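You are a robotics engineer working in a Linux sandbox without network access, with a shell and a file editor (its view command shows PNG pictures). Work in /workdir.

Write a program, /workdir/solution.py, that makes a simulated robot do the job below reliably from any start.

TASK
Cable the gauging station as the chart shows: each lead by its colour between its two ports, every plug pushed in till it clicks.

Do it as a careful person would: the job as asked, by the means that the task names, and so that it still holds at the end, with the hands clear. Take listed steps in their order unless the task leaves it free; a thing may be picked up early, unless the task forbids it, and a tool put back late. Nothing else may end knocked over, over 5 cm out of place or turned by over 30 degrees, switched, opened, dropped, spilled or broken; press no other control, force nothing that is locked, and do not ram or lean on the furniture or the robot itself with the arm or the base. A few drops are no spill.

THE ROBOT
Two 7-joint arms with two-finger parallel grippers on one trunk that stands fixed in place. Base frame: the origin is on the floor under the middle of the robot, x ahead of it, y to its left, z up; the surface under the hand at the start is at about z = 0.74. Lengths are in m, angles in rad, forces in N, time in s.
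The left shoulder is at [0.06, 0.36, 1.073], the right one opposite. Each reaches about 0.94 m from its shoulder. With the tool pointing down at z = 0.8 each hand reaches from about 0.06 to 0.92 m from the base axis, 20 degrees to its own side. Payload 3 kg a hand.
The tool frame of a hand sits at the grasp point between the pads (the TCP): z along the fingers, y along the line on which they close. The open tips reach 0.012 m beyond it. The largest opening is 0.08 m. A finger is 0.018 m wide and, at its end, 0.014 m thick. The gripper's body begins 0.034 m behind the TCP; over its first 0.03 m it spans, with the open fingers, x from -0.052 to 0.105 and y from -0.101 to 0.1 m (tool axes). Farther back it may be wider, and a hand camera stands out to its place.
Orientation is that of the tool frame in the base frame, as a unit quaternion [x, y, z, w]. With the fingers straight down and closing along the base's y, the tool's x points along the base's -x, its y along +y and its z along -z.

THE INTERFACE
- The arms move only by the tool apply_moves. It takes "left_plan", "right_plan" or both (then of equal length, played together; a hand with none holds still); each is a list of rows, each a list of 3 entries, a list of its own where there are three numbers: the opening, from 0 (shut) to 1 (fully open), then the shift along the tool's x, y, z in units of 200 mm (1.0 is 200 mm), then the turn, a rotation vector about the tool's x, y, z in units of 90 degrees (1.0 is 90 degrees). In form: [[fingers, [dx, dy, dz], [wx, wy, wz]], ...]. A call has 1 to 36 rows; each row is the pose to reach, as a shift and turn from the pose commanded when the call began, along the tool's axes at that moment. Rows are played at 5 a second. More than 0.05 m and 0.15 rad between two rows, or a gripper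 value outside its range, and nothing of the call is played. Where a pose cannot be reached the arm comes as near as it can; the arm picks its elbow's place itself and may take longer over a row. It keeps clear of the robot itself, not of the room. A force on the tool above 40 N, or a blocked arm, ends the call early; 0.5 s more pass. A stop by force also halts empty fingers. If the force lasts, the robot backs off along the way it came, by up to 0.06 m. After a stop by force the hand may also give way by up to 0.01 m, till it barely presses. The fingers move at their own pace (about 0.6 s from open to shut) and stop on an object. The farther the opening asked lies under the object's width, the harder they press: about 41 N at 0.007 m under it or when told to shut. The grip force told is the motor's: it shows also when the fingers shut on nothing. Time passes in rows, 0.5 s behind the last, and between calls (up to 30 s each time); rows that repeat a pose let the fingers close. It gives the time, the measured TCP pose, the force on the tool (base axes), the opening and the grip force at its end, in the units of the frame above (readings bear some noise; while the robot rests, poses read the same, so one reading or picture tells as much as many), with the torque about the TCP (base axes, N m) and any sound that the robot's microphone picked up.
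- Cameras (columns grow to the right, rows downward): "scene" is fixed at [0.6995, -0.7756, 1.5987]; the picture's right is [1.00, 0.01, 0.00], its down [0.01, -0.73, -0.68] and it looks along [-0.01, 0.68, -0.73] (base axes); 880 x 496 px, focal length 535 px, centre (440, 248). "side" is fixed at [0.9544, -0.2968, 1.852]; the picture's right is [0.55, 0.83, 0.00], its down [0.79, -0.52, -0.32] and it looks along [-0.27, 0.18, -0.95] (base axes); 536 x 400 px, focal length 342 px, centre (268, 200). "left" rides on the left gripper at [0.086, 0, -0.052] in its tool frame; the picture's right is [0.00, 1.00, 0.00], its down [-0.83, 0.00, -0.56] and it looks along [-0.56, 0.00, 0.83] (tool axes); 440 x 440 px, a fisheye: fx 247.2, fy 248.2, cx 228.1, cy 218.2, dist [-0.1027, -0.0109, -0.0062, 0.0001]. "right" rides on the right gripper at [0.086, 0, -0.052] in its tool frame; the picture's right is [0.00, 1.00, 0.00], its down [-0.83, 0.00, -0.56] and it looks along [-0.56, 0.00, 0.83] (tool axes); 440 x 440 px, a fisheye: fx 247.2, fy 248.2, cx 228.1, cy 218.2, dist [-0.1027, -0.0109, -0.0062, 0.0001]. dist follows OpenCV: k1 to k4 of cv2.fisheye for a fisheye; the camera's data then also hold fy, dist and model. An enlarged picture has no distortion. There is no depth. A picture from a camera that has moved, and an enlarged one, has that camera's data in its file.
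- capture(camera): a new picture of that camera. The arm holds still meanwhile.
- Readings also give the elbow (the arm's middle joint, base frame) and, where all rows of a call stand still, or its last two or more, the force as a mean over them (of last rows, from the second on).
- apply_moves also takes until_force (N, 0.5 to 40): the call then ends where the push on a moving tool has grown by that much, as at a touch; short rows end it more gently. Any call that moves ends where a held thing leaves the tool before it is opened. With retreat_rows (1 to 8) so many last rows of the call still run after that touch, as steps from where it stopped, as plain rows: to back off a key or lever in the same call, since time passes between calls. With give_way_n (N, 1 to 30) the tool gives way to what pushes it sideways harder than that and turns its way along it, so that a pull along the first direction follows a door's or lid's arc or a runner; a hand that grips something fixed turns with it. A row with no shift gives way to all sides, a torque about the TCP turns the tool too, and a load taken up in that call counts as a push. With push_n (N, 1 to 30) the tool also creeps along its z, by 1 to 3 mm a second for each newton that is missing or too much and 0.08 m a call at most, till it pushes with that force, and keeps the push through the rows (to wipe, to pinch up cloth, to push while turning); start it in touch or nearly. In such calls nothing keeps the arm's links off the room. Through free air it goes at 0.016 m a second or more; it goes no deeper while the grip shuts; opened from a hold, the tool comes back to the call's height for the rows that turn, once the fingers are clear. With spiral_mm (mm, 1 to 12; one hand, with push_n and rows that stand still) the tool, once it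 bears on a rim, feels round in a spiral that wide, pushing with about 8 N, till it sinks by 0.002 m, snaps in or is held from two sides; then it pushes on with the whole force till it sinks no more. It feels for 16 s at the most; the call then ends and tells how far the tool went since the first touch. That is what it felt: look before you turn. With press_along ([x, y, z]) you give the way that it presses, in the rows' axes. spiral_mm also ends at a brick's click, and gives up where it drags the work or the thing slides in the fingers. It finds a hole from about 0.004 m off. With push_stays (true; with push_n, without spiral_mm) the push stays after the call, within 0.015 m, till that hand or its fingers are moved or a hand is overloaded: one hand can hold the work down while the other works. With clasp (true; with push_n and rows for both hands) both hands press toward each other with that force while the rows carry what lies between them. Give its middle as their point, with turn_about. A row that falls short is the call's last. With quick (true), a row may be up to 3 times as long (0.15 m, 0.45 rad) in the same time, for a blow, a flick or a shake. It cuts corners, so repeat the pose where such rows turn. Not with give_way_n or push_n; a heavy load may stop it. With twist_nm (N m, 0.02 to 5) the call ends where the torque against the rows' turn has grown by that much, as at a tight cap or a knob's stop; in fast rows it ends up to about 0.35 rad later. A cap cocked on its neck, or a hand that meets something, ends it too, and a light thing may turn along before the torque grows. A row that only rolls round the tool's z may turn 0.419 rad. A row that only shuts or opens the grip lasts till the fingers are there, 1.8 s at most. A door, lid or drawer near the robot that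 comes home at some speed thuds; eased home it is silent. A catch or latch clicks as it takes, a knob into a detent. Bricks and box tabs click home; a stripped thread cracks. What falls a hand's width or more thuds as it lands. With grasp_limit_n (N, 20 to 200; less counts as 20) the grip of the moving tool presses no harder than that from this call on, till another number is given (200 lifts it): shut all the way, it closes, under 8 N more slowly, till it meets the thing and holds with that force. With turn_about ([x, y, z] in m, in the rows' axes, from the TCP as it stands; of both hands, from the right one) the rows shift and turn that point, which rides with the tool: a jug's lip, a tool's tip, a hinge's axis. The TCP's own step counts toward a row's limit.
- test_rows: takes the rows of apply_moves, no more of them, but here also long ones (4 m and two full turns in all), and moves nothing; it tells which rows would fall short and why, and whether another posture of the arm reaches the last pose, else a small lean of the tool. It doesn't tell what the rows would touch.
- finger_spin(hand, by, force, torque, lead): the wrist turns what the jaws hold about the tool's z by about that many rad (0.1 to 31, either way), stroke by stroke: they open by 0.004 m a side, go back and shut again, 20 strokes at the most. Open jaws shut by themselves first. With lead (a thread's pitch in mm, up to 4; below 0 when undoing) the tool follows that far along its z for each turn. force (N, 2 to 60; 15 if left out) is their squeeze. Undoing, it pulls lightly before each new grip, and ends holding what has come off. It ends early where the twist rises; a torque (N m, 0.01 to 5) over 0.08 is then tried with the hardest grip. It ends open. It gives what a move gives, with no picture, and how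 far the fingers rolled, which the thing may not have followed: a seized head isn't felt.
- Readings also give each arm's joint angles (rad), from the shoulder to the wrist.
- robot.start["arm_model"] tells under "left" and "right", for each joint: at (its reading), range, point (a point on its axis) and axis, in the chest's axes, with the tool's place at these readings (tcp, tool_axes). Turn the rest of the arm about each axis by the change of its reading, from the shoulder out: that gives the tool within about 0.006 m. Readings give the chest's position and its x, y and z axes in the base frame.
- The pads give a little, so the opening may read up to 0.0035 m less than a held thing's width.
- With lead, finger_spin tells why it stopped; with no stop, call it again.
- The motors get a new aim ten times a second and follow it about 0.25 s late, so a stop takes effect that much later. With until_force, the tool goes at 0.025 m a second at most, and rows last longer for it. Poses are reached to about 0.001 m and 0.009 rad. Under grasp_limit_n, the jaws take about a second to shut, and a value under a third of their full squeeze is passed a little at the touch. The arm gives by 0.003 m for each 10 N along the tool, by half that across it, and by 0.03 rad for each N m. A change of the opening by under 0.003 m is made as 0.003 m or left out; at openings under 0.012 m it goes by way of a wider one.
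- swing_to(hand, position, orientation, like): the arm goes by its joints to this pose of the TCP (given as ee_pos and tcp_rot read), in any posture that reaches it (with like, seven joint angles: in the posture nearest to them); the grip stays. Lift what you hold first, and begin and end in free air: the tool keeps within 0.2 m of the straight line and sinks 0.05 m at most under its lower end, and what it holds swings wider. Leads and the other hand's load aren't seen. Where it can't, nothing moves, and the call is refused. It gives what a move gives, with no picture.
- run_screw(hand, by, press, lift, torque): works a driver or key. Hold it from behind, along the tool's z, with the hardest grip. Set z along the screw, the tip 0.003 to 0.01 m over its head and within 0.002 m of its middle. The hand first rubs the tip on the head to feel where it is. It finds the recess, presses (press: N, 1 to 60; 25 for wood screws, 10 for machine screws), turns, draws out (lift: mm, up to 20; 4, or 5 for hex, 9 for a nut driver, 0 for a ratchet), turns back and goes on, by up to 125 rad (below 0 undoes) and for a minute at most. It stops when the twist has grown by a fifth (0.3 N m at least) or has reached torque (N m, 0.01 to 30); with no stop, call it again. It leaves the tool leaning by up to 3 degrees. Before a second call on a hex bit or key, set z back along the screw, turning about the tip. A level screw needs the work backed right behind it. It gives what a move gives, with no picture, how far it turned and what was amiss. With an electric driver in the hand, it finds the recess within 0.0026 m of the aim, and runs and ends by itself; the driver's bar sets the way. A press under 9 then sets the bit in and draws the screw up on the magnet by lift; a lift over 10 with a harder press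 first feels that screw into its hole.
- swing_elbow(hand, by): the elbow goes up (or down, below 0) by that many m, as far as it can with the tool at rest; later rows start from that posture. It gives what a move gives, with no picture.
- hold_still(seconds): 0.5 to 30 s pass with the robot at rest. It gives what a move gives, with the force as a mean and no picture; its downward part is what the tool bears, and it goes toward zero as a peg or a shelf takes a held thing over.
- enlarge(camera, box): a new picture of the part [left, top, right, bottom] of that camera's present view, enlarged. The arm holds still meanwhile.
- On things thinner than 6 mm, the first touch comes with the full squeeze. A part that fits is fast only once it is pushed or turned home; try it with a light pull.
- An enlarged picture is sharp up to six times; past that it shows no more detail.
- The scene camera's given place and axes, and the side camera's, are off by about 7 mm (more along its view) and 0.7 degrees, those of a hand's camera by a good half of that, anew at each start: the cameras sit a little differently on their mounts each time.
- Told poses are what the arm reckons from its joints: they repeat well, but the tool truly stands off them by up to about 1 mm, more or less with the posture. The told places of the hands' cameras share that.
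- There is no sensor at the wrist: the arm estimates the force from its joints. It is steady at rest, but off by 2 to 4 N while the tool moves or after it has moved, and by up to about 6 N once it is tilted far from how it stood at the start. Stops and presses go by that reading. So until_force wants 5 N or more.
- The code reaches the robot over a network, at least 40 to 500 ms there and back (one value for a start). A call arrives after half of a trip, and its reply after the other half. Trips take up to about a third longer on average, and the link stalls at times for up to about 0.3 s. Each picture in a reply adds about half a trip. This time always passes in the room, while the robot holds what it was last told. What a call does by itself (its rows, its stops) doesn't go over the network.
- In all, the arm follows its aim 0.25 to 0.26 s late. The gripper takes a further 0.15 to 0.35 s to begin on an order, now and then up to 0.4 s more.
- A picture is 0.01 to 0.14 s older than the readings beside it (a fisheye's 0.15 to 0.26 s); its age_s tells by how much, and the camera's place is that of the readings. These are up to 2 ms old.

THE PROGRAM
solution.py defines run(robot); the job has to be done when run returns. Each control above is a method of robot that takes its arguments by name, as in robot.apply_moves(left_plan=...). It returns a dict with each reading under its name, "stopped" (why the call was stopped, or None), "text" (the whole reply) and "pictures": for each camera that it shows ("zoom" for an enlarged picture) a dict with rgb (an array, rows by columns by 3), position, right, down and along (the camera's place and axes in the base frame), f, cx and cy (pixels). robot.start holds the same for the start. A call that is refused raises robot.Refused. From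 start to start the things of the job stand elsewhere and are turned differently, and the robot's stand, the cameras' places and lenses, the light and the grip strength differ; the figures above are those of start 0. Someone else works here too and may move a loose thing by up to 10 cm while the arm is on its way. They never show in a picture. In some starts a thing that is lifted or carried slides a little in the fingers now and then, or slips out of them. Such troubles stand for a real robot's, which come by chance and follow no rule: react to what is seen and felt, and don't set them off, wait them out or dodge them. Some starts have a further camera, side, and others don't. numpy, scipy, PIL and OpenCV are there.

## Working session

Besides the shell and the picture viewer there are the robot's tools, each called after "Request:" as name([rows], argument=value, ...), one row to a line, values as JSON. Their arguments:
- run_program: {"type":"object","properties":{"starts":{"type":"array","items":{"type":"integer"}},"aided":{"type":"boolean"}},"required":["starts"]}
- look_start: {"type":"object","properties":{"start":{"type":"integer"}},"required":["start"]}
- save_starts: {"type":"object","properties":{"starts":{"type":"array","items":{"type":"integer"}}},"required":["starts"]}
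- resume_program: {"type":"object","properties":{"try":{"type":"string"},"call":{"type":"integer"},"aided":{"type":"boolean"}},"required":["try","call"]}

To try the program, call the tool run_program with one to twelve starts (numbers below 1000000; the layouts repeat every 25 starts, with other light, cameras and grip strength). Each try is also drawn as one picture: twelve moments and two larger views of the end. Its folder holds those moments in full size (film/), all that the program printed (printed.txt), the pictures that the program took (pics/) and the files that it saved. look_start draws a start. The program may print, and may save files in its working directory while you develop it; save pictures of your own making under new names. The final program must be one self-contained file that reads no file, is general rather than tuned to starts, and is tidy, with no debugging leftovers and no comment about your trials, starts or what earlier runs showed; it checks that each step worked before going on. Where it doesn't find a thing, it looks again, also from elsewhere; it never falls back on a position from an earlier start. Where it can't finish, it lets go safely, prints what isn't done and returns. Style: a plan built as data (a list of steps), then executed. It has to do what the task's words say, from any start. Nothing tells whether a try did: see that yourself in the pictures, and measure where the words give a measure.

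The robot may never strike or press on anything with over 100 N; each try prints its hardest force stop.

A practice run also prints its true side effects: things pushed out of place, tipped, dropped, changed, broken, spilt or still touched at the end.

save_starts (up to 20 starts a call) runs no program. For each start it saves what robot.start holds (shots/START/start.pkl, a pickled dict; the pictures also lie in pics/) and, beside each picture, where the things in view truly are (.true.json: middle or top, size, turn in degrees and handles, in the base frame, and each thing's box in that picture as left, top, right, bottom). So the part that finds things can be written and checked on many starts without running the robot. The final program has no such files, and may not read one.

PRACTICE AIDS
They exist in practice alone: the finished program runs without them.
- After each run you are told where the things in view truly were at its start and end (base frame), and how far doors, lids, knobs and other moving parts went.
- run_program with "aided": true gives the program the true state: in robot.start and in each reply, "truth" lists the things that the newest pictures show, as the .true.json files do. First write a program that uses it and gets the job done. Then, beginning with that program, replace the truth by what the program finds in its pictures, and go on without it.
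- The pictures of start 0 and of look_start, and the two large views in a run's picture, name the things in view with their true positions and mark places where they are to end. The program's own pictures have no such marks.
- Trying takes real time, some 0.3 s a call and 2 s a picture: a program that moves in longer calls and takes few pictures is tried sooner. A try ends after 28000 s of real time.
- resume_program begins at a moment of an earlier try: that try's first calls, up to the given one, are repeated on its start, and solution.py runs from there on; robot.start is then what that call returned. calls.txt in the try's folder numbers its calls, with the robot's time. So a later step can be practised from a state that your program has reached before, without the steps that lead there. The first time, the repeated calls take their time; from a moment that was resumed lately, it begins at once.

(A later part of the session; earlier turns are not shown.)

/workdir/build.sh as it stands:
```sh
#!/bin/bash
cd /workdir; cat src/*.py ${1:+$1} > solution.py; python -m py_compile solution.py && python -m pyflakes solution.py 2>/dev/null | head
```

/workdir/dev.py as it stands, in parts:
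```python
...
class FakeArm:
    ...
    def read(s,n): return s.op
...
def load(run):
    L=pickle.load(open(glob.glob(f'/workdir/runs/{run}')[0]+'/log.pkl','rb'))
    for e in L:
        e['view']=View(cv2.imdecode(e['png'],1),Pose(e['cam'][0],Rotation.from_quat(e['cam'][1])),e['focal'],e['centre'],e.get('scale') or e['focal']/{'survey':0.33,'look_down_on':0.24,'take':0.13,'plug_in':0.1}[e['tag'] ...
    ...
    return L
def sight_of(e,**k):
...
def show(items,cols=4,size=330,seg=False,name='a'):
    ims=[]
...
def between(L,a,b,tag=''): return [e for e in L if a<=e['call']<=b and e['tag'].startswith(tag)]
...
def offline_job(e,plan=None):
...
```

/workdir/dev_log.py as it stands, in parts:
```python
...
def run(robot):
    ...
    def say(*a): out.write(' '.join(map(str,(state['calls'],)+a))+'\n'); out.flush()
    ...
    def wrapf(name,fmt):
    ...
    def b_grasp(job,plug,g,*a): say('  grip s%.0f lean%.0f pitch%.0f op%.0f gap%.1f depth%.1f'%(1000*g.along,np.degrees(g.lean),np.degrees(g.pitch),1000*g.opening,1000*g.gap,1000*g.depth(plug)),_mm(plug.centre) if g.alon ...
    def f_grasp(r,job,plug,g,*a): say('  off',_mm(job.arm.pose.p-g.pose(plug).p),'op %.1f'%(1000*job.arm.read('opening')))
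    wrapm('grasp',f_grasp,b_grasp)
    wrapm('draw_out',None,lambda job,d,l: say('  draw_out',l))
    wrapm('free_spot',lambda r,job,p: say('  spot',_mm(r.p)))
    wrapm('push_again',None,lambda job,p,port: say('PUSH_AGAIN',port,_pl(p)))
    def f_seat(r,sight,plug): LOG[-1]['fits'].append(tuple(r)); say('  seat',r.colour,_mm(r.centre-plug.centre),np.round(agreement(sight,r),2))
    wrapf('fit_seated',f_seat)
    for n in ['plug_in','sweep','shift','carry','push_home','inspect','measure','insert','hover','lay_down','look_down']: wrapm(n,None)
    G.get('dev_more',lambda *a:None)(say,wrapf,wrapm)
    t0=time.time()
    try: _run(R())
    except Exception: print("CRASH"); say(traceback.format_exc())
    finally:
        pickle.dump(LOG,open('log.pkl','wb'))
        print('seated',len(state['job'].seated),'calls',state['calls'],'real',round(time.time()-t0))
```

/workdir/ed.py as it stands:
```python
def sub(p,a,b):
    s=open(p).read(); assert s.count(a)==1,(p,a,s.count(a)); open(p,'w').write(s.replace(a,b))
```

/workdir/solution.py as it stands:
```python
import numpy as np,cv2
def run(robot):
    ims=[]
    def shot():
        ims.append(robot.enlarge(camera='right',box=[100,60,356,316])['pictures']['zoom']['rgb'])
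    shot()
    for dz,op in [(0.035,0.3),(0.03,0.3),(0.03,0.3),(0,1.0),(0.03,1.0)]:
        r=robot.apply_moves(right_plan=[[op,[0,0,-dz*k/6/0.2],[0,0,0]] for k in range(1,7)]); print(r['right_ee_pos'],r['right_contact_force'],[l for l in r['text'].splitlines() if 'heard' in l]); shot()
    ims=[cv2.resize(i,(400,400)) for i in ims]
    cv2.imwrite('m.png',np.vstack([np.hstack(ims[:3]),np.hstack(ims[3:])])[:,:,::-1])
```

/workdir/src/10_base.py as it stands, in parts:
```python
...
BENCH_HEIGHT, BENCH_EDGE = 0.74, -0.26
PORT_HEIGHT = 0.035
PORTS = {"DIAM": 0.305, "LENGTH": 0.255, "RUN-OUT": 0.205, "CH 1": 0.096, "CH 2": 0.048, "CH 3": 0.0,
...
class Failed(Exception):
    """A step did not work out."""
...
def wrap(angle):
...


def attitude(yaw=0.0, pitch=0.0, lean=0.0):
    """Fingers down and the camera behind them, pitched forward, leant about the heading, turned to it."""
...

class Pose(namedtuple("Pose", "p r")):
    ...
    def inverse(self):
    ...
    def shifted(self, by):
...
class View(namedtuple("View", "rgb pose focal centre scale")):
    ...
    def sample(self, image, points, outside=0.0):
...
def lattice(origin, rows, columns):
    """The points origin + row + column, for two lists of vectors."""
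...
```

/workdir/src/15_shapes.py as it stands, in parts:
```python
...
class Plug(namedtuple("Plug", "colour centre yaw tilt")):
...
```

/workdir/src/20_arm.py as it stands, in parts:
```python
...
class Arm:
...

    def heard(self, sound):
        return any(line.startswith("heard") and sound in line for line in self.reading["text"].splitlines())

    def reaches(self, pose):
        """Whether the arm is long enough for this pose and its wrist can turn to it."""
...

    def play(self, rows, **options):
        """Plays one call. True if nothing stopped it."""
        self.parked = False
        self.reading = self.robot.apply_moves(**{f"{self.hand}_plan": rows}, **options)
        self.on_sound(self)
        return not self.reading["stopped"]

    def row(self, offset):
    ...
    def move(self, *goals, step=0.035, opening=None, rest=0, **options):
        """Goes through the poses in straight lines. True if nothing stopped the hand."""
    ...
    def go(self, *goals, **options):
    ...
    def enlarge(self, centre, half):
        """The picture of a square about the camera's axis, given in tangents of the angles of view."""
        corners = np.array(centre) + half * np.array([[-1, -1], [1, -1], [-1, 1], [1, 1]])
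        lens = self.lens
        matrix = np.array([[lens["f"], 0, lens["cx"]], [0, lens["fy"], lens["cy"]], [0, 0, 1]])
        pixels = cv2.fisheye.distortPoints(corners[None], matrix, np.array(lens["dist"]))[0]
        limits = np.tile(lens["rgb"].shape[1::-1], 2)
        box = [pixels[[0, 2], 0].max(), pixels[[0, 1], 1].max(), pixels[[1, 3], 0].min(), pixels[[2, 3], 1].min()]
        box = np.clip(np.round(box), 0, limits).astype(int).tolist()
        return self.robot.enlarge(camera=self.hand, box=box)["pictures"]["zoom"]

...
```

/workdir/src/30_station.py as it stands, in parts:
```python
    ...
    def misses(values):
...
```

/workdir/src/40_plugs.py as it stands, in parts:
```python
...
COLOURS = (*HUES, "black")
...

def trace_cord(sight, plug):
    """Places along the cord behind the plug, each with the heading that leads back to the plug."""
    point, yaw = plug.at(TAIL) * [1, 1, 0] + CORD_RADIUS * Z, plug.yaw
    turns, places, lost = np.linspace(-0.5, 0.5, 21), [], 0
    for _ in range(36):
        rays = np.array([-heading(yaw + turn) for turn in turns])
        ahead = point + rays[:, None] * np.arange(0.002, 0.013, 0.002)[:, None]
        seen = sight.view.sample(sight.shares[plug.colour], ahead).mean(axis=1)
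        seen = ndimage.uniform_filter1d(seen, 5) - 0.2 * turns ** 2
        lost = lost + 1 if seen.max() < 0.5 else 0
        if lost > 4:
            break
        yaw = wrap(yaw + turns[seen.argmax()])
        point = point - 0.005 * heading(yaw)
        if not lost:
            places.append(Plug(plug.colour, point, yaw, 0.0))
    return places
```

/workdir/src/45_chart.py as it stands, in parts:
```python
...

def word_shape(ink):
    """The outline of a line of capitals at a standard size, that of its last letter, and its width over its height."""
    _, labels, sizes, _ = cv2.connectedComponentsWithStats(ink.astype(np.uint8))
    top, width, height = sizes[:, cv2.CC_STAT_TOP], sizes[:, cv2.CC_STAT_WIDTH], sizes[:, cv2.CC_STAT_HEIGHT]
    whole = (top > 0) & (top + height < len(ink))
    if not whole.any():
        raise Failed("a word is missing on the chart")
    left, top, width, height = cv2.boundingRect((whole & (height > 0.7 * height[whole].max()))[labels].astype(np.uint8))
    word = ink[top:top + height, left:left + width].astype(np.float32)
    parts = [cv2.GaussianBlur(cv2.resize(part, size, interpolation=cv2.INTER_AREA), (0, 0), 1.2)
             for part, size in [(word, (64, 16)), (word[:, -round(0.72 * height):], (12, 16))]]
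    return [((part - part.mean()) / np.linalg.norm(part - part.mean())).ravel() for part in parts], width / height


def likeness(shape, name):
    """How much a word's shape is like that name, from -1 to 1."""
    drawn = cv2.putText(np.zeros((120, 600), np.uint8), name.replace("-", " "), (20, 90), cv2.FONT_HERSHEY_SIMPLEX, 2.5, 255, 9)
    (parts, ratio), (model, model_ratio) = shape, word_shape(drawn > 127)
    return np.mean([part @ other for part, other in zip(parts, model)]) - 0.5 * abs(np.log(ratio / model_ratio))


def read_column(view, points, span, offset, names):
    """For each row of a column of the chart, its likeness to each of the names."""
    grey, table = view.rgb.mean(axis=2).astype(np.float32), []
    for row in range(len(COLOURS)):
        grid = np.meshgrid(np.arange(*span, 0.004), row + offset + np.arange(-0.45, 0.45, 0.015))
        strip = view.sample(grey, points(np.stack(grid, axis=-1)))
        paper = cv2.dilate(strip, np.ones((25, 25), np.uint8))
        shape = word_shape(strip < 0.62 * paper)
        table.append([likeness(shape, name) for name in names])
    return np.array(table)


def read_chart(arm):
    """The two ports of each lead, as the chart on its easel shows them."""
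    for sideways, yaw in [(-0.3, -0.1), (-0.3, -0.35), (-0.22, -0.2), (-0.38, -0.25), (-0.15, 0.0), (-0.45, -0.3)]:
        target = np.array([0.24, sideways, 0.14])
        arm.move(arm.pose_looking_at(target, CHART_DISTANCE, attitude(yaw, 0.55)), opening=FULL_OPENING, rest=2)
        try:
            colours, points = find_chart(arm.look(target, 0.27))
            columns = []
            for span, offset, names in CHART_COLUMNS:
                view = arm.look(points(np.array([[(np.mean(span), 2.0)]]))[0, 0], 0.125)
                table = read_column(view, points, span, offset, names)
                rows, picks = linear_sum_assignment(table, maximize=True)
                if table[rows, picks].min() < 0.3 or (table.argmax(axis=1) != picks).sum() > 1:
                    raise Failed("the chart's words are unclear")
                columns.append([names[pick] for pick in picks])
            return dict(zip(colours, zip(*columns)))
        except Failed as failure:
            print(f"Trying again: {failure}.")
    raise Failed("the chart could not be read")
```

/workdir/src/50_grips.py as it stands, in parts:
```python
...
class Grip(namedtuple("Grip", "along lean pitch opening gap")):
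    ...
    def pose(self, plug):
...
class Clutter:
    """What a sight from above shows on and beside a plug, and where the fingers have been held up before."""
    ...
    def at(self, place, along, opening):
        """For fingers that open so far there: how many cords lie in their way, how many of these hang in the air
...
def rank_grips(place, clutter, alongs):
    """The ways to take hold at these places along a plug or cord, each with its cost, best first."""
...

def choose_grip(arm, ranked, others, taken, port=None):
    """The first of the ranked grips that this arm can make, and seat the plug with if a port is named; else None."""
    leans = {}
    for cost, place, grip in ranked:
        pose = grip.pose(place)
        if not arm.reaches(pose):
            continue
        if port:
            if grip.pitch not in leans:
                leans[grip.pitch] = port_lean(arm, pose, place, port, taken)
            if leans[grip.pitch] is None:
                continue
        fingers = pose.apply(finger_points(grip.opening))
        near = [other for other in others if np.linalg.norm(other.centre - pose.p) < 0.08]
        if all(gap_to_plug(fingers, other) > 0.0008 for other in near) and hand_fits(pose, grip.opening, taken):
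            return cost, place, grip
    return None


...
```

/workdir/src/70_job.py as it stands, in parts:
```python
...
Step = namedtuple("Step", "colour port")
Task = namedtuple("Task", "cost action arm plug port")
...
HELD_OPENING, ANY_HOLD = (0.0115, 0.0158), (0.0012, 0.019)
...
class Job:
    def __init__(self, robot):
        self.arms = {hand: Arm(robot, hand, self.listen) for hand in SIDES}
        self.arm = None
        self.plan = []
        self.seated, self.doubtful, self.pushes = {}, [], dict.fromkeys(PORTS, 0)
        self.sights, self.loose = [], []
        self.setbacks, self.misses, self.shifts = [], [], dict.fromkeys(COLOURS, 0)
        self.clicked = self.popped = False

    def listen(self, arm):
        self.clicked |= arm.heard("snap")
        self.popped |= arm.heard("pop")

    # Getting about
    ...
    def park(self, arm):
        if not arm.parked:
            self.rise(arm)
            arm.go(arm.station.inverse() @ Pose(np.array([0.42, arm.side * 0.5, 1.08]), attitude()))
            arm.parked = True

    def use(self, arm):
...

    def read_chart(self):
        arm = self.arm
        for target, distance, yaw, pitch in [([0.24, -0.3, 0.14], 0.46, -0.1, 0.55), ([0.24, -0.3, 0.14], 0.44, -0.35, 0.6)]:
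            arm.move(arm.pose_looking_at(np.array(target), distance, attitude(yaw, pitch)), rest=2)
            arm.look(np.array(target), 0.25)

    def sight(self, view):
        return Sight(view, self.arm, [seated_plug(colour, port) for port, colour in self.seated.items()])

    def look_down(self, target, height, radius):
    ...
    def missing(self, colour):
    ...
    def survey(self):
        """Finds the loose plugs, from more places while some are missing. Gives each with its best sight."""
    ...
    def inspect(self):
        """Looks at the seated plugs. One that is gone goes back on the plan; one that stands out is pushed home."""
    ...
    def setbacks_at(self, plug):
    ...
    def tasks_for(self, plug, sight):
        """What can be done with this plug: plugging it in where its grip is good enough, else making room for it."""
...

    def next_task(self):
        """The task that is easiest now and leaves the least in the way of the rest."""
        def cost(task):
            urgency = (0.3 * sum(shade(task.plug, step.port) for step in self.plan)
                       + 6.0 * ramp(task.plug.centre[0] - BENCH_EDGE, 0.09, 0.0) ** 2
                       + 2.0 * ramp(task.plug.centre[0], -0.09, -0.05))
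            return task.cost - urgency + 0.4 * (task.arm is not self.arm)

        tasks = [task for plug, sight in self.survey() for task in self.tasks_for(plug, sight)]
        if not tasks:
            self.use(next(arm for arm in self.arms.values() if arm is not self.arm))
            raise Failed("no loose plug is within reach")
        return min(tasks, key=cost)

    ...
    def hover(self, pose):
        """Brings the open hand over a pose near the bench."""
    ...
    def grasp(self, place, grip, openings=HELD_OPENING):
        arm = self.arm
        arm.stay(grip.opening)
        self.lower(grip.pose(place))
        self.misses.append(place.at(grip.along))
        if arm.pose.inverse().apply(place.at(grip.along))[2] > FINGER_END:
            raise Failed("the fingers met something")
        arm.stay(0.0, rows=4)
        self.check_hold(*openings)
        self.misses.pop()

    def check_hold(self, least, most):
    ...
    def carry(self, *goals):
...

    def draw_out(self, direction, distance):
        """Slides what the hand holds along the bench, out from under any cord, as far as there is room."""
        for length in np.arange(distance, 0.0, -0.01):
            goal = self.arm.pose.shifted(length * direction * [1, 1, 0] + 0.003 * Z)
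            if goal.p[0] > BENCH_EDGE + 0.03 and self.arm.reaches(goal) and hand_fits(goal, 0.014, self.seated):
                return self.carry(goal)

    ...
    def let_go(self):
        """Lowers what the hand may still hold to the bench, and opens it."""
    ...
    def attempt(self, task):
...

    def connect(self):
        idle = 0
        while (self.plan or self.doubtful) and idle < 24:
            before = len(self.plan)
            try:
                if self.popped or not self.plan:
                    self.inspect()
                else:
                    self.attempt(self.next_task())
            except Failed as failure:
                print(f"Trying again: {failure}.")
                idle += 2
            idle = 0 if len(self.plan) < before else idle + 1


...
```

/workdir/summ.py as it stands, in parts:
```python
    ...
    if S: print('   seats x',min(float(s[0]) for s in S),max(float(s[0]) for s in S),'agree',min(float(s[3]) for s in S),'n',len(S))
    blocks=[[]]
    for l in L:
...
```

View /workdir/v/a.png

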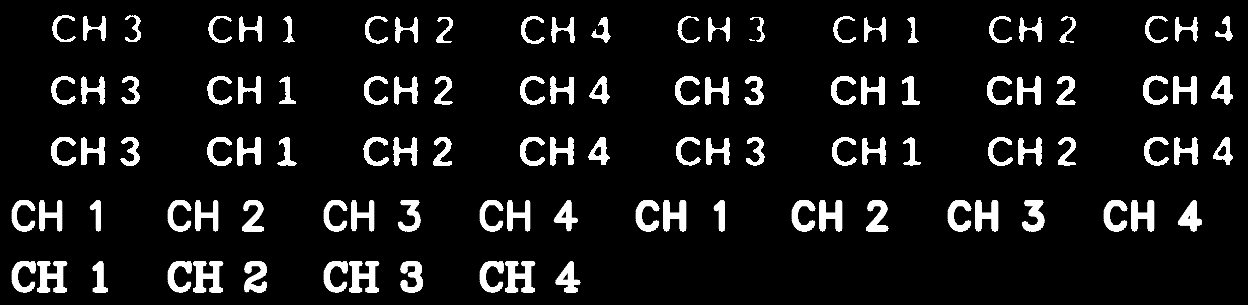

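```bash
cd /workdir && python - <<'E'
p='src/45_chart.py'
s=open(p).read()
a=s.index('def word_shape'); b=s.index('def read_column')
s=s[:a]+'''def word_shape(ink):
    """A line of capitals and its last letter, each at a standard size and with zero mean and unit length."""
    _, labels, sizes, _ = cv2.connectedComponentsWithStats(ink.astype(np.uint8))
    left, top, _, height, _ = sizes.T
    letters = (top > 0) & (top + height < len(ink))
    if not letters.any():
        raise Failed("a word is missing on the chart")
    letters &= height > 0.7 * height[letters].max()
    parts = []
    for mask, size in [(letters[labels], (64, 16)), (labels == (left * letters).argmax(), (12, 16))]:
        x, y, width, height = cv2.boundingRect(mask.astype(np.uint8))
        part = cv2.resize(ink[y:y + height, x:x + width].astype(np.float32), size, interpolation=cv2.INTER_AREA)
        part = cv2.GaussianBlur(part, (0, 0), 1.0) - part.mean()
        parts.append(part.ravel() / max(np.linalg.norm(part), 1e-6))
    return parts


def likeness(shape, name):
    """How much a word's shape is like that name, from -1 to 1."""
    models = [word_shape(cv2.putText(np.zeros((120, 600), np.uint8), name, (20, 90), font, 2.5, 255, 7) > 127)
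              for font in (cv2.FONT_HERSHEY_SIMPLEX, cv2.FONT_HERSHEY_COMPLEX)]
    word, last = np.max([[part @ other for part, other in zip(shape, model)] for model in models], axis=0)
    return (word + 2 * last) / 3


'''+s[b:]
s=s.replace('strip < 0.62 * paper','strip < 0.68 * paper')
open(p,'w').write(s)
E
python t8.py
```

```text
start12 ['CH 3', 'CH 1', 'CH 2', 'CH 4', 'PRINT'] [0.67 0.78 0.75 0.61 0.96] [0.16 0.31 0.4  0.17 0.55]
start12 ['CH 3', 'CH 1', 'CH 2', 'CH 4', 'PRINT'] [0.66 0.77 0.76 0.61 0.96] [0.07 0.34 0.39 0.16 0.57]
start13 ['DIAM', 'LENGTH', 'RUN-OUT', 'BORE', 'DATA'] [0.87 0.97 0.81 0.92 0.95] [0.34 0.43 0.57 0.64 0.89]
start13 ['DIAM', 'LENGTH', 'RUN-OUT', 'BORE', 'DATA'] [0.87 0.94 0.77 0.92 0.94] [0.35 0.44 0.52 0.61 0.87]
start14 ['DIAM', 'LENGTH', 'RUN-OUT', 'BORE', 'DATA'] [0.9  0.96 0.79 0.91 0.94] [0.35 0.41 0.56 0.62 0.9 ]
start14 ['DIAM', 'LENGTH', 'RUN-OUT', 'BORE', 'DATA'] [0.87 0.96 0.79 0.94 0.93] [0.34 0.41 0.56 0.66 0.82]
start14 ['CH 3', 'CH 1', 'CH 2', 'CH 4', 'PRINT'] [0.7  0.79 0.75 0.69 0.95] [0.18 0.38 0.35 0.32 0.56]
start16 ['CH 3', 'CH 1', 'CH 2', 'CH 4', 'PRINT'] [0.73 0.81 0.77 0.7  0.94] [0.19 0.36 0.39 0.39 0.53]
start16 ['CH 3', 'CH 1', 'CH 2', 'CH 4', 'PRINT'] [0.66 0.8  0.77 0.67 0.96] [0.16 0.36 0.4  0.31 0.58]
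start17 ['CH 3', 'CH 1', 'CH 2', 'CH 4', 'PRINT'] [0.7  0.79 0.79 0.63 0.97] [0.2  0.38 0.39 0.25 0.58]
start17 ['CH 3', 'CH 1', 'CH 2', 'CH 4', 'PRINT'] [0.7  0.79 0.79 0.67 0.96] [0.2  0.37 0.41 0.28 0.59]
start18 ['CH 3', 'CH 1', 'CH 2', 'CH 4', 'PRINT'] [0.72 0.82 0.77 0.66 0.96] [0.15 0.4  0.39 0.28 0.56]
start18 ['CH 3', 'CH 1', 'CH 2', 'CH 4', 'PRINT'] [0.69 0.79 0.78 0.61 0.95] [0.19 0.4  0.38 0.16 0.55]
```

```bash
cd /workdir && python - <<'E'
from ed import sub
sub('src/45_chart.py','.min() < 0.3 or','.min() < 0.45 or')
p='src/20_arm.py'
sub(p,'''    def play(self, rows, **options):
        """Plays one call. True if nothing stopped it."""
        self.parked = False
        self.reading = self.robot.apply_moves(**{f"{self.hand}_plan": rows}, **options)
        self.on_sound(self)
        return not self.reading["stopped"]
''','''    def call(self, control, **arguments):
        try:
            reply = control(**arguments)
        except self.robot.Refused as refusal:
            raise Failed(f"a call was refused: {refusal}") from refusal
        self.on_sound(" ".join(line for line in reply["text"].splitlines() if line.startswith("heard")))
        return reply

    def play(self, rows, **options):
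        """Plays one call. True if nothing stopped it."""
        self.parked = False
        self.reading = self.call(self.robot.apply_moves, **{f"{self.hand}_plan": rows}, **options)
        return not self.reading["stopped"]

    def swing(self, pose):
        """Goes to the pose by the joints, in a posture like the first one."""
        goal = self.station @ pose
        self.reading = self.call(self.robot.swing_to, hand=self.hand, position=goal.p.tolist(),
                                 orientation=goal.r.as_quat().tolist(), like=list(self.robot.start[f"{self.hand}_joint angles"]))
''')
sub(p,'''    def heard(self, sound):
        return any(line.startswith("heard") and sound in line for line in self.reading["text"].splitlines())

''','')
sub(p,'self.robot.enlarge(camera=self.hand, box=box)["pictures"]','self.call(self.robot.enlarge, camera=self.hand, box=box)["pictures"]')
p='src/70_job.py'
sub(p,'''    def listen(self, arm):
        self.clicked |= arm.heard("snap")
        self.popped |= arm.heard("pop")
''','''    def listen(self, sounds):
        self.clicked |= "snap" in sounds
        self.popped |= "pop" in sounds
''')
sub(p,'''            arm.go(arm.station.inverse() @ Pose(np.array([0.42, arm.side * 0.5, 1.08]), attitude()))
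''','''            aside = arm.station.inverse() @ Pose(np.array([0.42, arm.side * 0.5, 1.08]), attitude())
            if not arm.move(aside):
                arm.swing(aside)
''')
s=open(p).read()
a=s.index('    def read_chart(self):'); b=s.index('    def sight(self, view):')
s=s[:a]+'''    def make_plan(self, hand):
        wiring = read_chart(self.use(self.arms[hand]))
        self.plan = [Step(colour, port) for colour, ports in wiring.items() for port in ports]

'''+s[b:]
a=s.index('    def connect(self):')
s=s[:a]+'''    def connect(self, patience):
        """Works off the plan, and gives up after so many tries in a row that seat no plug."""
        idle, fewest = 0, len(self.plan)
        while self.plan or self.doubtful or self.popped:
            if idle > patience:
                raise Failed("too many tries have failed")
            try:
                if self.popped or not self.plan:
                    self.inspect()
                else:
                    self.attempt(self.next_task())
            except Failed as failure:
                print(f"Trying again: {failure}.")
                self.park(self.arm)
            idle, fewest = (0, len(self.plan)) if len(self.plan) < fewest else (idle + 1, fewest)

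    def withdraw(self):
        """Lets go and takes both hands clear of the station."""
        for arm in sorted(self.arms.values(), key=lambda arm: arm is not self.arm):
            self.arm = arm
            try:
                self.let_go()
                self.park(arm)
            except Failed as failure:
                print(f"Not done: clearing the {arm.hand} hand, as {failure}.")


STAGES = [("finding the ports with the right hand", Job.locate, "right"),
          ("reading the chart", Job.make_plan, "right"),
          ("finding the ports with the left hand", Job.locate, "left"),
          ("connecting the leads", Job.connect, 24)]


def run(robot):
    job = Job(robot)
    for name, stage, argument in STAGES:
        try:
            stage(job, argument)
        except Failed as failure:
            print(f"Not done: {name}, as {failure}.")
            break
    job.withdraw()
    for step in job.plan:
        print(f"Not done: the {step.colour} lead is not in {step.port}.")
    for port in job.doubtful:
        print(f"Not checked: whether the plug in {port} is still fully home.")
'''
open(p,'w').write(s)
sub(p,'''        self.popped = False
        standing_out = []
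''','''        self.park(self.arm)
        self.popped = False
        standing_out = []
''')
sub(p,'''        tasks = [task for plug, sight in self.survey() for task in self.tasks_for(plug, sight)]
''','''        tasks = [task for plug, sight in self.survey() for task in self.tasks_for(plug, sight)]
        tasks += [task for colour in COLOURS for task in self.rescues(colour)]
''')
sub(p,'''    def next_task(self):
''','''    def rescues(self, colour):
        """Ways to haul in a lead that runs over the bench's edge while one of its plugs is nowhere to be seen."""
        if sum(plug.colour == colour for plug in self.loose) >= self.missing(colour):
            return []
        tasks = []
        for sight in self.sights:
            ends = edge_crossings(sight, colour)
            for end, arm in product(ends, self.arms.values()):
                choice = choose_grip(arm, edge_grips(sight, end, self.misses), self.loose, self.seated)
                if choice:
                    in_loop = any(0.0 < np.linalg.norm(other.centre - end.centre) < 0.08 for other in ends)
                    tasks.append(Task(6.0 + choice[0] + 2.0 * in_loop + self.setbacks_at(end), self.haul, arm, end, None))
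        return tasks

    def next_task(self):
''')
sub(p,'''    def draw_out(self, direction, distance):
''','''    def haul(self, end, _):
        """Takes a cord where it leaves the bench, lifts what hangs there over the edge, and lays it along the bench."""
        arm = self.arm
        sight = self.sight(self.look_down(end.at(TAIL), 0.25, 0.1))
        ends = [other for other in edge_crossings(sight, end.colour) if np.linalg.norm(other.centre - end.centre) < 0.02]
        choice = ends and choose_grip(arm, edge_grips(sight, ends[0], self.misses), self.loose, self.seated)
        if not choice:
            raise Failed("the cord has moved")
        _, place, grip = choice
        self.hover(grip.pose(place))
        self.grasp(place, grip, ANY_HOLD)
        y = next((PORTS[port] for port, colour in self.seated.items() if colour == end.colour), place.centre[1])
        turned = attitude(-arm.side * 1.4)
        arm.move(arm.pose.shifted([0.03, 0.0, 0.02]), Pose(np.array([-0.12, y, 0.15]), attitude()),
                 Pose(np.array([-0.03, y, 0.215]), attitude(pitch=0.2)), step=0.005, until_force=9)
        self.carry(Pose(np.array([-0.09, y - arm.side * 0.06, 0.2]), turned),
                   Pose(np.array([-0.11, y - arm.side * 0.15, 0.07]), turned))
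        self.let_go()

    def draw_out(self, direction, distance):
''')
sub('src/40_plugs.py','''def trace_cord(sight, plug):''','''def edge_crossings(sight, colour):
    """Where cords of that colour run over the bench's edge, each as a plug that would carry on beyond it."""
    ys = np.arange(-0.45, 0.48, 0.001)
    points = lattice(CORD_RADIUS * Z, np.outer(BENCH_EDGE + np.array([0.003, 0.005]), X), np.outer(ys, Y))
    labels, count = ndimage.label(sight.view.sample(sight.shares[colour], points).min(axis=0) > 0.6)
    runs = [ys[labels == label] for label in range(1, count + 1)]
    return [Plug(colour, np.array([BENCH_EDGE + 0.004 + TAIL, run.mean(), CORD_RADIUS]), np.pi, 0.0)
            for run in runs if 2 <= len(run) <= 14]


def trace_cord(sight, plug):''')
sub('src/50_grips.py','''def choose_grip(''','''def edge_grips(sight, end, misses):
    """The ranked grips on a cord near where it runs over the bench's edge, with the hand facing the boxes."""
    clutter = Clutter(sight, end, misses)
    ranked = [(cost + 0.1 * index, turned, grip) for index, place in enumerate(trace_cord(sight, end)[2:8])
              for cost, turned, grip in rank_grips(place._replace(yaw=wrap(place.yaw + np.pi)), clutter, [0.0])]
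    return sorted(ranked, key=lambda item: item[0])


def choose_grip(''')
sub('dev_log.py',"'plug_in','sweep'","'haul','plug_in','sweep'")
sub('dev_log.py',"    def f_seat(r,sight,plug)","    wrapf('read_column',lambda T,v,p,sp,o,names: say('  chart',[names[i] for i in T.argmax(1)],np.round(T.max(1),2),'margin %.2f'%np.diff(np.sort(T,1))[:,-1].min()))\n    def f_seat(r,sight,plug)")
sub('summ.py',"    blocks=[[]]","    C=[l.split('margin')[1] for l in L if 'chart [' in l]; print('   chart margins',C) if C and (len(C)!=2 or min(map(float,C))<0.12) else None\n    blocks=[[]]")
E
grep -E "PICK|snap" runs/013_start3/trace.txt | cut -c1-100 | tail -22; tail -3 runs/013_start3/calls.txt
```

```text
32 PICK g DIAM left red[-104.5 40.7 7.2] y-65 t0.0 c0.0 loose 10/10 views 2 t 47
49    ! row 3: sank went: [0.0081, 0.0002, 0.0009] heard: snap F [-2. -1. -2.]
56 PICK g DATA right black[-81.8 -64.0 7.2] y121 t0.0 c0.9 loose 9/9 views 2 t 104
74    ! row 3: sank went: [0.0085, 0.0, 0.0007] heard: snap F [-2. -0. -2.]
81 PICK g BORE right green[-195.3 -109.4 7.2] y83 t0.0 c0.0 loose 8/8 views 2 t 171
97    ! row 3: sank went: [0.0079, 0.0002, 0.0009] heard: snap F [-3. -0. -2.]
104 PICK g  right black[-43.3 -46.2 7.2] y106 t0.0 c1.5 loose 7/7 views 2 t 221
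119 PICK g PRINT right black[-106.4 -67.6 7.2] y115 t0.0 c0.9 loose 7/7 views 2 t 252
135    ! row 3: sank went: [0.0085, 0.0, 0.0003] heard: snap F [-4. -0. -1.]
142 PICK g CH 4 right green[-152.9 -112.9 7.2] y89 t0.0 c0.0 loose 6/6 views 2 t 302
158    ! row 3: sank went: [0.0083, 0.0003, 0.0009] heard: snap F [-4. -1. -1.]
165 PICK g CH 3 left red[-114.3 149.3 7.2] y-38 t0.0 c0.0 loose 5/5 views 2 t 351
182    ! row 3: sank went: [0.0081, -0.0002, 0.0007] heard: snap F [-4. -1. -2.]
187 PICK g LENGTH left yellow[-75.5 191.9 7.2] y-108 t0.0 c1.1 loose 4/4 views 1 t 404
210    ! row 3: sank went: [0.0088, -0.0001, 0.0012] heard: snap F [-3. -0. -1.]
215 PICK g CH 2 left blue[-170.5 105.6 7.2] y-112 t0.0 c0.3 loose 3/3 views 1 t 476
231    ! row 3: sank went: [0.0089, -0.0001, 0.0009] heard: snap F [-4. -0. -3.]
236 PICK g  left yellow[-35.0 178.4 7.2] y-95 t0.0 c1.5 loose 2/2 views 1 t 521
248 PICK g  left yellow[-40.7 178.2 7.2] y-90 t0.0 c2.7 loose 2/2 views 1 t 544
261 PICK g CH 1 left yellow[-114.6 174.8 7.2] y-109 t0.0 c0.4 loose 2/2 views 1 t 570
277    ! row 3: sank went: [0.0089, 0.0, 0.0008] heard: snap F [-4.  1. -2.]
338 709.9 s apply_moves
339 710.1 s enlarge
340 714.7 s apply_moves
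```

```bash
cd /workdir && cat > mkresume.py <<'E'
# usage: mkresume.py RUN CALL [extra code]; builds a dev solution.py that carries on from that call
from dev import *
import os
L=load(sys.argv[1]); call=int(sys.argv[2]); cal={}
for e in L:
    m=e['arm'].pose.inverse()@e['view'].pose
    cal[e['hand']]=(e['station'][0].tolist(),e['station'][1].tolist(),m.p.tolist(),m.r.as_quat().tolist())
nxt=next((e for e in L if e['call']>call),L[-1]); last=[e for e in L if e['call']<=call][-1]
os.system('./build.sh dev_log.py')
open('solution.py','a').write(f'''
_logged=run
def run(robot):
    start=dict(robot.hold_still(seconds=0.5)); start['pictures']={{h:robot.capture(camera=h)['pictures'][h] for h in SIDES}}
    class P:
        def __getattr__(s,n): return start if n=='start' else getattr(robot,n)
    def setup(job,_):
        for h,c in {cal!r}.items():
            a=job.arms[h]; a.station=Pose(np.array(c[0]),Rotation.from_quat(c[1])); a.mount_error=a.told_mount.inverse()@Pose(np.array(c[2]),Rotation.from_quat(c[3]))
        job.arm=job.arms[{last['hand']!r}]; job.seated={nxt['seated']!r}
        job.plan=[Step(c,p) for c,ps in dict(red=("DIAM","CH 3"),yellow=("LENGTH","CH 1"),blue=("RUN-OUT","CH 2"),green=("BORE","CH 4"),black=("DATA","PRINT")).items() for p in ps if p not in job.seated]
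        job.doubtful=list(job.seated)
        {sys.argv[3] if len(sys.argv)>3 else 'pass'}
    STAGES[:3]=[('setup',setup,None)]
    _logged(P())
''')
print(nxt['seated'].keys())
E
python mkresume.py 013_start3 282; cat > t7.py <<'E'
from dev import *
L=load('013_start3'); E=between(L,280,297,'survey')
job=offline_job(E[0]); job.sights=[sight_of(e) for e in E]; job.loose=[]
for t in job.rescues('blue'): print(t.cost,t.arm.hand,t.plug.at(TAIL))
show(E[:4],4,320)
E
python t7.py
```

```text
dict_keys(['DIAM', 'DATA', 'BORE', 'PRINT', 'CH 4', 'CH 3', 'LENGTH', 'CH 2', 'CH 1'])
6.8271999999999995 left [-0.256   0.102   0.0022]
6.8271999999999995 right [-0.256   0.102   0.0022]
6.8271999999999995 left [-0.256   0.101   0.0022]
6.8271999999999995 right [-0.256   0.101   0.0022]
```

View /workdir/v/a.png

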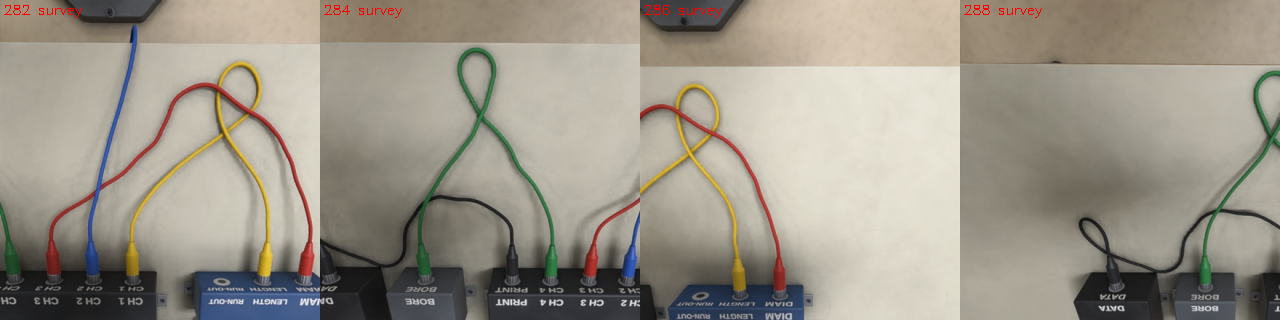

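Request:
resume_program(try="013_start3", call=282, aided=true)

```text
start 3: the program ran to its end; ended at 1620 s after 605 calls; force stops 2, the hardest at 40 N; side effects: none; picture: runs/017_start3/film.png
truly, at the start (base frame, m): red lead middle [0.632, 0.209, 0.747]; red plug middle [0.637, 0.056, 0.747], turned 22.0 degrees; red plug middle [0.675, 0.074, 0.747], turned 21.0 degrees; yellow lead middle [0.746, 0.361, 0.744]; yellow plug middle [0.704, 0.222, 0.747], turned -21.0 degrees; yellow plug middle [0.744, 0.209, 0.747], turned -23.0 degrees; blue lead middle [0.664, 0.278, 0.743]; blue plug middle [0.573, 0.158, 0.747], turned -33.0 degrees; blue plug middle [0.609, 0.138, 0.747], turned -37.0 degrees; green lead middle [0.585, -0.231, 0.743]; green plug middle [0.584, -0.08, 0.747], turned -10.0 degrees; green plug middle [0.626, -0.085, 0.747], turned -10.0 degrees; black lead middle [0.75, -0.164, 0.743]; black plug middle [0.698, -0.034, 0.747], turned 29.0 degrees; black plug middle [0.734, -0.012, 0.747], turned 29.0 degrees
truly, at the end (base frame, m): red lead middle [0.638, 0.198, 0.755]; red plug middle [0.76, 0.031, 0.774], turned -87.0 degrees; red plug middle [0.76, 0.335, 0.774], turned 10.0 degrees; yellow lead middle [0.632, 0.224, 0.753]; yellow plug middle [0.76, 0.285, 0.774], turned -87.0 degrees; yellow plug middle [0.76, 0.126, 0.774], turned 94.0 degrees; blue lead middle [0.566, 0.115, 0.681]; blue plug middle [0.522, 0.122, 0.457], turned 82.0 degrees; blue plug middle [0.76, 0.078, 0.774], turned 85.0 degrees; green lead middle [0.626, -0.097, 0.755]; green plug middle [0.76, -0.175, 0.774], turned 152.0 degrees; green plug middle [0.76, -0.018, 0.774], turned 120.0 degrees; black lead middle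 [0.719, -0.221, 0.751]; black plug middle [0.76, -0.295, 0.774], turned -90.0 degrees; black plug middle [0.76, -0.066, 0.774], turned 12.0 degrees
Not done: connecting the leads, as too many tries have failed.
Not done: the blue lead is not in RUN-OUT.
Not checked: whether the plug in DIAM is still fully home.
Not checked: whether the plug in DATA is still fully home.
Not checked: whether the plug in BORE is still fully home.
Not checked: whether the plug in PRINT is still fully home.
Not checked: whether the plug in CH 4 is still fully home.
Not checked: whether the plug in CH 3 is still fully home.
Not checked: whether the plug in LENGTH is still fully home.
Not checked: whether the plug in CH 2 is still fully home.
Not checked: whether the plug in CH 1 is still fully home.
seated 9 calls 602 real 299
```

```bash
cd /workdir && grep -v " seat " runs/017_start3/trace.txt | cut -c1-150 | head -50
```

```text
14 PICK haul  left blue[-288.0 101.5 2.2] y180 t0.0 c6.8 loose 0/1 views 7 t 635
19   grip s0 lean0 pitch0 op26 gap0.0 depth2.2 [-241.3 98.8 2.2]
22    ! row 12: touch  F [-0. -1. -1.]
22   FAILED in grasp the fingers met something op 26.2 [-241.2 99.1 14.7]
22 NOTE Trying again: the fingers met something.
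39 PICK haul  left blue[-288.0 101.5 2.2] y180 t0.0 c8.1 loose 0/1 views 7 t 675
43   grip s0 lean0 pitch0 op26 gap0.0 depth2.2 [-226.9 94.6 2.2]
46    ! row 11: touch  F [-1. -1. -1.]
46   FAILED in grasp the fingers met something op 25.7 [-227.4 94.8 14.7]
46 NOTE Trying again: the fingers met something.
63 PICK haul  left blue[-288.0 101.5 2.2] y180 t0.0 c10.0 loose 0/1 views 7 t 716
67   grip s0 lean0 pitch0 op26 gap0.0 depth2.2 [-241.3 98.8 2.2]
70   FAILED in grasp the fingers met something op 25.9 [-241.3 98.4 14.6]
70 NOTE Trying again: the fingers met something.
87 PICK haul  left blue[-288.0 101.5 2.2] y180 t0.0 c11.3 loose 0/1 views 7 t 755
91   grip s0 lean0 pitch0 op26 gap0.0 depth2.2 [-226.8 94.8 2.2]
94    ! row 11: the force on the tool passed its limit at 40 N (the readings are from after the stop)  F [-0. -1. -1.]
94   FAILED in grasp the fingers met something op 26.2 [-226.9 95.4 14.6]
94 NOTE Trying again: the fingers met something.
111 PICK haul  left blue[-288.0 101.5 2.2] y180 t0.0 c13.2 loose 0/1 views 7 t 796
115   grip s0 lean0 pitch0 op26 gap0.0 depth2.2 [-241.3 98.8 2.2]
118    ! row 11: touch  F [-0. -2.  0.]
118   FAILED in grasp the fingers met something op 26.2 [-241.5 98.5 14.5]
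118 NOTE Trying again: the fingers met something.
135 PICK haul  left blue[-288.0 101.5 2.2] y180 t0.0 c14.5 loose 0/1 views 7 t 835
139   grip s0 lean0 pitch0 op26 gap0.0 depth2.2 [-226.9 94.8 2.2]
142    ! row 11: touch  F [-0.  1.  0.]
142   FAILED in grasp the fingers met something op 25.9 [-227.2 94.9 14.7]
142 NOTE Trying again: the fingers met something.
159 PICK haul  left blue[-288.0 101.5 2.2] y180 t0.0 c16.4 loose 0/1 views 7 t 875
163   grip s0 lean0 pitch0 op26 gap0.0 depth2.2 [-241.3 98.8 2.2]
166    ! row 11: touch  F [-0. -0.  1.]
166   FAILED in grasp the fingers met something op 26.2 [-241.0 98.6 14.5]
166 NOTE Trying again: the fingers met something.
183 PICK haul  left blue[-288.0 101.0 2.2] y180 t0.0 c17.7 loose 0/1 views 7 t 915
187   grip s0 lean0 pitch0 op26 gap0.0 depth2.2 [-226.9 94.6 2.2]
190    ! row 11: touch  F [-0. -2.  0.]
190   FAILED in grasp the fingers met something op 25.9 [-226.7 94.9 14.5]
190 NOTE Trying again: the fingers met something.
207 PICK haul  left blue[-288.0 101.5 2.2] y180 t0.0 c19.6 loose 0/1 views 7 t 957
211   grip s0 lean0 pitch0 op26 gap0.0 depth2.2 [-241.3 98.8 2.2]
214    ! row 12: touch  F [ 0. -3. -0.]
214   FAILED in grasp the fingers met something op 25.7 [-241.0 98.6 14.8]
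214 NOTE Trying again: the fingers met something.
231 PICK haul  left blue[-288.0 101.5 2.2] y180 t0.0 c20.9 loose 0/1 views 7 t 996
235   grip s0 lean0 pitch0 op26 gap0.0 depth2.2 [-226.8 94.8 2.2]
238    ! row 11: touch  F [-1. -1.  0.]
238   FAILED in grasp the fingers met something op 25.9 [-226.9 94.6 14.7]
238 NOTE Trying again: the fingers met something.
255 PICK haul  left blue[-288.0 101.5 2.2] y180 t0.0 c22.8 loose 0/1 views 7 t 1038
```

```bash
cd /workdir && python - <<'E'
from ed import sub
sub('src/10_base.py','PORT_HEIGHT = 0.035','PORT_HEIGHT = 0.0341')
p='src/70_job.py'
sub(p,"place.at(grip.along))[2] > FINGER_END:","place.at(grip.along))[2] > FINGER_END + max(0.004 - place.centre[2], 0.0):")
sub(p,'''    for port in job.doubtful:
        print(f"Not checked: whether the plug in {port} is still fully home.")
''','''    if job.doubtful:
        print(f"Not checked: whether the plugs in {', '.join(job.doubtful)} are still fully home.")
''')
sub(p,'''        self.check_hold(*openings)
        self.misses.pop()''','''        self.check_hold(*openings)
        self.misses.pop()''')
E
sed -i 's/a.station=Pose(np.array(c\[0\]),/a.station=Pose(np.array(c[0])+{0.0009 if int(sys.argv[1][:3])<16 else 0}*Z,/' mkresume.py; python mkresume.py 013_start3 282 "STAGES[-1]=('c',Job.connect,4)"; sed -i "s/for name, stage, argument in STAGES:/for name, stage, argument in iter(STAGES):/" solution.py
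```

```text
dict_keys(['DIAM', 'DATA', 'BORE', 'PRINT', 'CH 4', 'CH 3', 'LENGTH', 'CH 2', 'CH 1'])
```

Request:
resume_program(try="013_start3", call=282, aided=true)

```text
start 3: the program ran to its end; ended at 899 s after 123 calls; force stops 0; side effects: none; picture: runs/018_start3/film.png
truly, at the start (base frame, m): red lead middle [0.632, 0.209, 0.747]; red plug middle [0.637, 0.056, 0.747], turned 22.0 degrees; red plug middle [0.675, 0.074, 0.747], turned 21.0 degrees; yellow lead middle [0.746, 0.361, 0.744]; yellow plug middle [0.704, 0.222, 0.747], turned -21.0 degrees; yellow plug middle [0.744, 0.209, 0.747], turned -23.0 degrees; blue lead middle [0.664, 0.278, 0.743]; blue plug middle [0.573, 0.158, 0.747], turned -33.0 degrees; blue plug middle [0.609, 0.138, 0.747], turned -37.0 degrees; green lead middle [0.585, -0.231, 0.743]; green plug middle [0.584, -0.08, 0.747], turned -10.0 degrees; green plug middle [0.626, -0.085, 0.747], turned -10.0 degrees; black lead middle [0.75, -0.164, 0.743]; black plug middle [0.698, -0.034, 0.747], turned 29.0 degrees; black plug middle [0.734, -0.012, 0.747], turned 29.0 degrees
truly, at the end (base frame, m): red lead middle [0.639, 0.198, 0.756]; red plug middle [0.76, 0.031, 0.774], turned -86.0 degrees; red plug middle [0.76, 0.335, 0.774], turned 10.0 degrees; yellow lead middle [0.632, 0.224, 0.753]; yellow plug middle [0.76, 0.285, 0.774], turned -87.0 degrees; yellow plug middle [0.76, 0.126, 0.774], turned 94.0 degrees; blue lead middle [0.684, 0.008, 0.772]; blue plug middle [0.526, 0.097, 0.747], turned 51.0 degrees; blue plug middle [0.759, 0.077, 0.774], turned 97.0 degrees; green lead middle [0.626, -0.096, 0.754]; green plug middle [0.76, -0.175, 0.774], turned 152.0 degrees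; green plug middle [0.76, -0.018, 0.774], turned 149.0 degrees; black lead middle [0.719, -0.221, 0.751]; black plug middle [0.76, -0.295, 0.774], turned -90.0 degrees; black plug middle [0.76, -0.066, 0.774], turned 120.0 degrees
Not done: c, as too many tries have failed.
Not done: the blue lead is not in RUN-OUT.
Not checked: whether the plugs in DIAM, DATA, BORE, PRINT, CH 4, CH 3, LENGTH, CH 2, CH 1 are still fully home.
seated 9 calls 120 real 144
```

```bash
cd /workdir && grep -v -E " seat |NOTE" runs/018_start3/trace.txt | cut -c1-150 | head -40; cat > t7.py <<'E'
from dev import *
L=load('018_start3'); E=[e for e in L if e['tag'] in('haul','measure')][:4]+[e for e in L if e['tag']=='survey'][7::7][:4]
show(E,4,320)
E
python t7.py
```

```text
14 PICK haul  left blue[-288.0 101.5 2.2] y180 t0.0 c6.8 loose 0/1 views 7 t 635
19   grip s0 lean0 pitch0 op26 gap0.0 depth2.2 [-241.3 98.5 2.2]
22    ! row 12: touch  F [-1. -1. -1.]
23   off [0.3 -0.4 1.8] op 3.4
48 PICK haul  left blue[-288.0 8.0 2.2] y180 t0.0 c6.8 loose 0/1 views 7 t 713
52   grip s0 lean0 pitch0 op26 gap0.0 depth2.2 [-241.3 2.8 2.2]
55    ! row 11: touch  F [-1. -1.  0.]
56   off [0.1 0.6 1.7] op 3.6
69 PICK shift  left blue[-225.1 30.0 7.2] y170 t0.0 c2.5 loose 1/1 views 1 t 771
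71   fit1 blue[-224.1 30.3 7.2] y170 t0.0 agree [0.95 0.58] err[-3.1 2.2 -1.4] tilt 90
73   grip s0 lean0 pitch0 op26 gap1.5 depth5.7 [-220.2 29.6 7.2]
77   off [-0.1 -0.3 0.4] op 13.9
77   draw_out 0.05
77   spot [-201.8 86.4 15.0]
86 PICK shift  left blue[-223.0 90.7 7.2] y155 t0.0 c2.5 loose 1/1 views 1 t 815
88   fit1 blue[-222.1 90.7 7.2] y154 t0.0 agree [0.94 0.68] err[-2.2 2.6 -1.4] tilt 90
90   grip s0 lean0 pitch0 op26 gap1.5 depth5.7 [-218.5 88.9 7.2]
94   off [0.1 0.8 0.3] op 13.9
94   draw_out 0.05
95   spot [-183.5 13.5 15.0]
104 PICK shift  left blue[-244.4 92.3 7.2] y139 t0.0 c3.3 loose 1/1 views 1 t 857
106   fit1 blue[-243.2 92.0 7.2] y139 t0.0 agree [0.96 0.74] err[-2.3 2.9 -1.4] tilt 90
108   grip s0 lean0 pitch0 op26 gap1.5 depth5.7 [-240.2 89.4 7.2]
112   off [0.2 0.2 0.3] op 13.9
112   draw_out 0.05
112   spot [-203.5 10.4 15.0]
```

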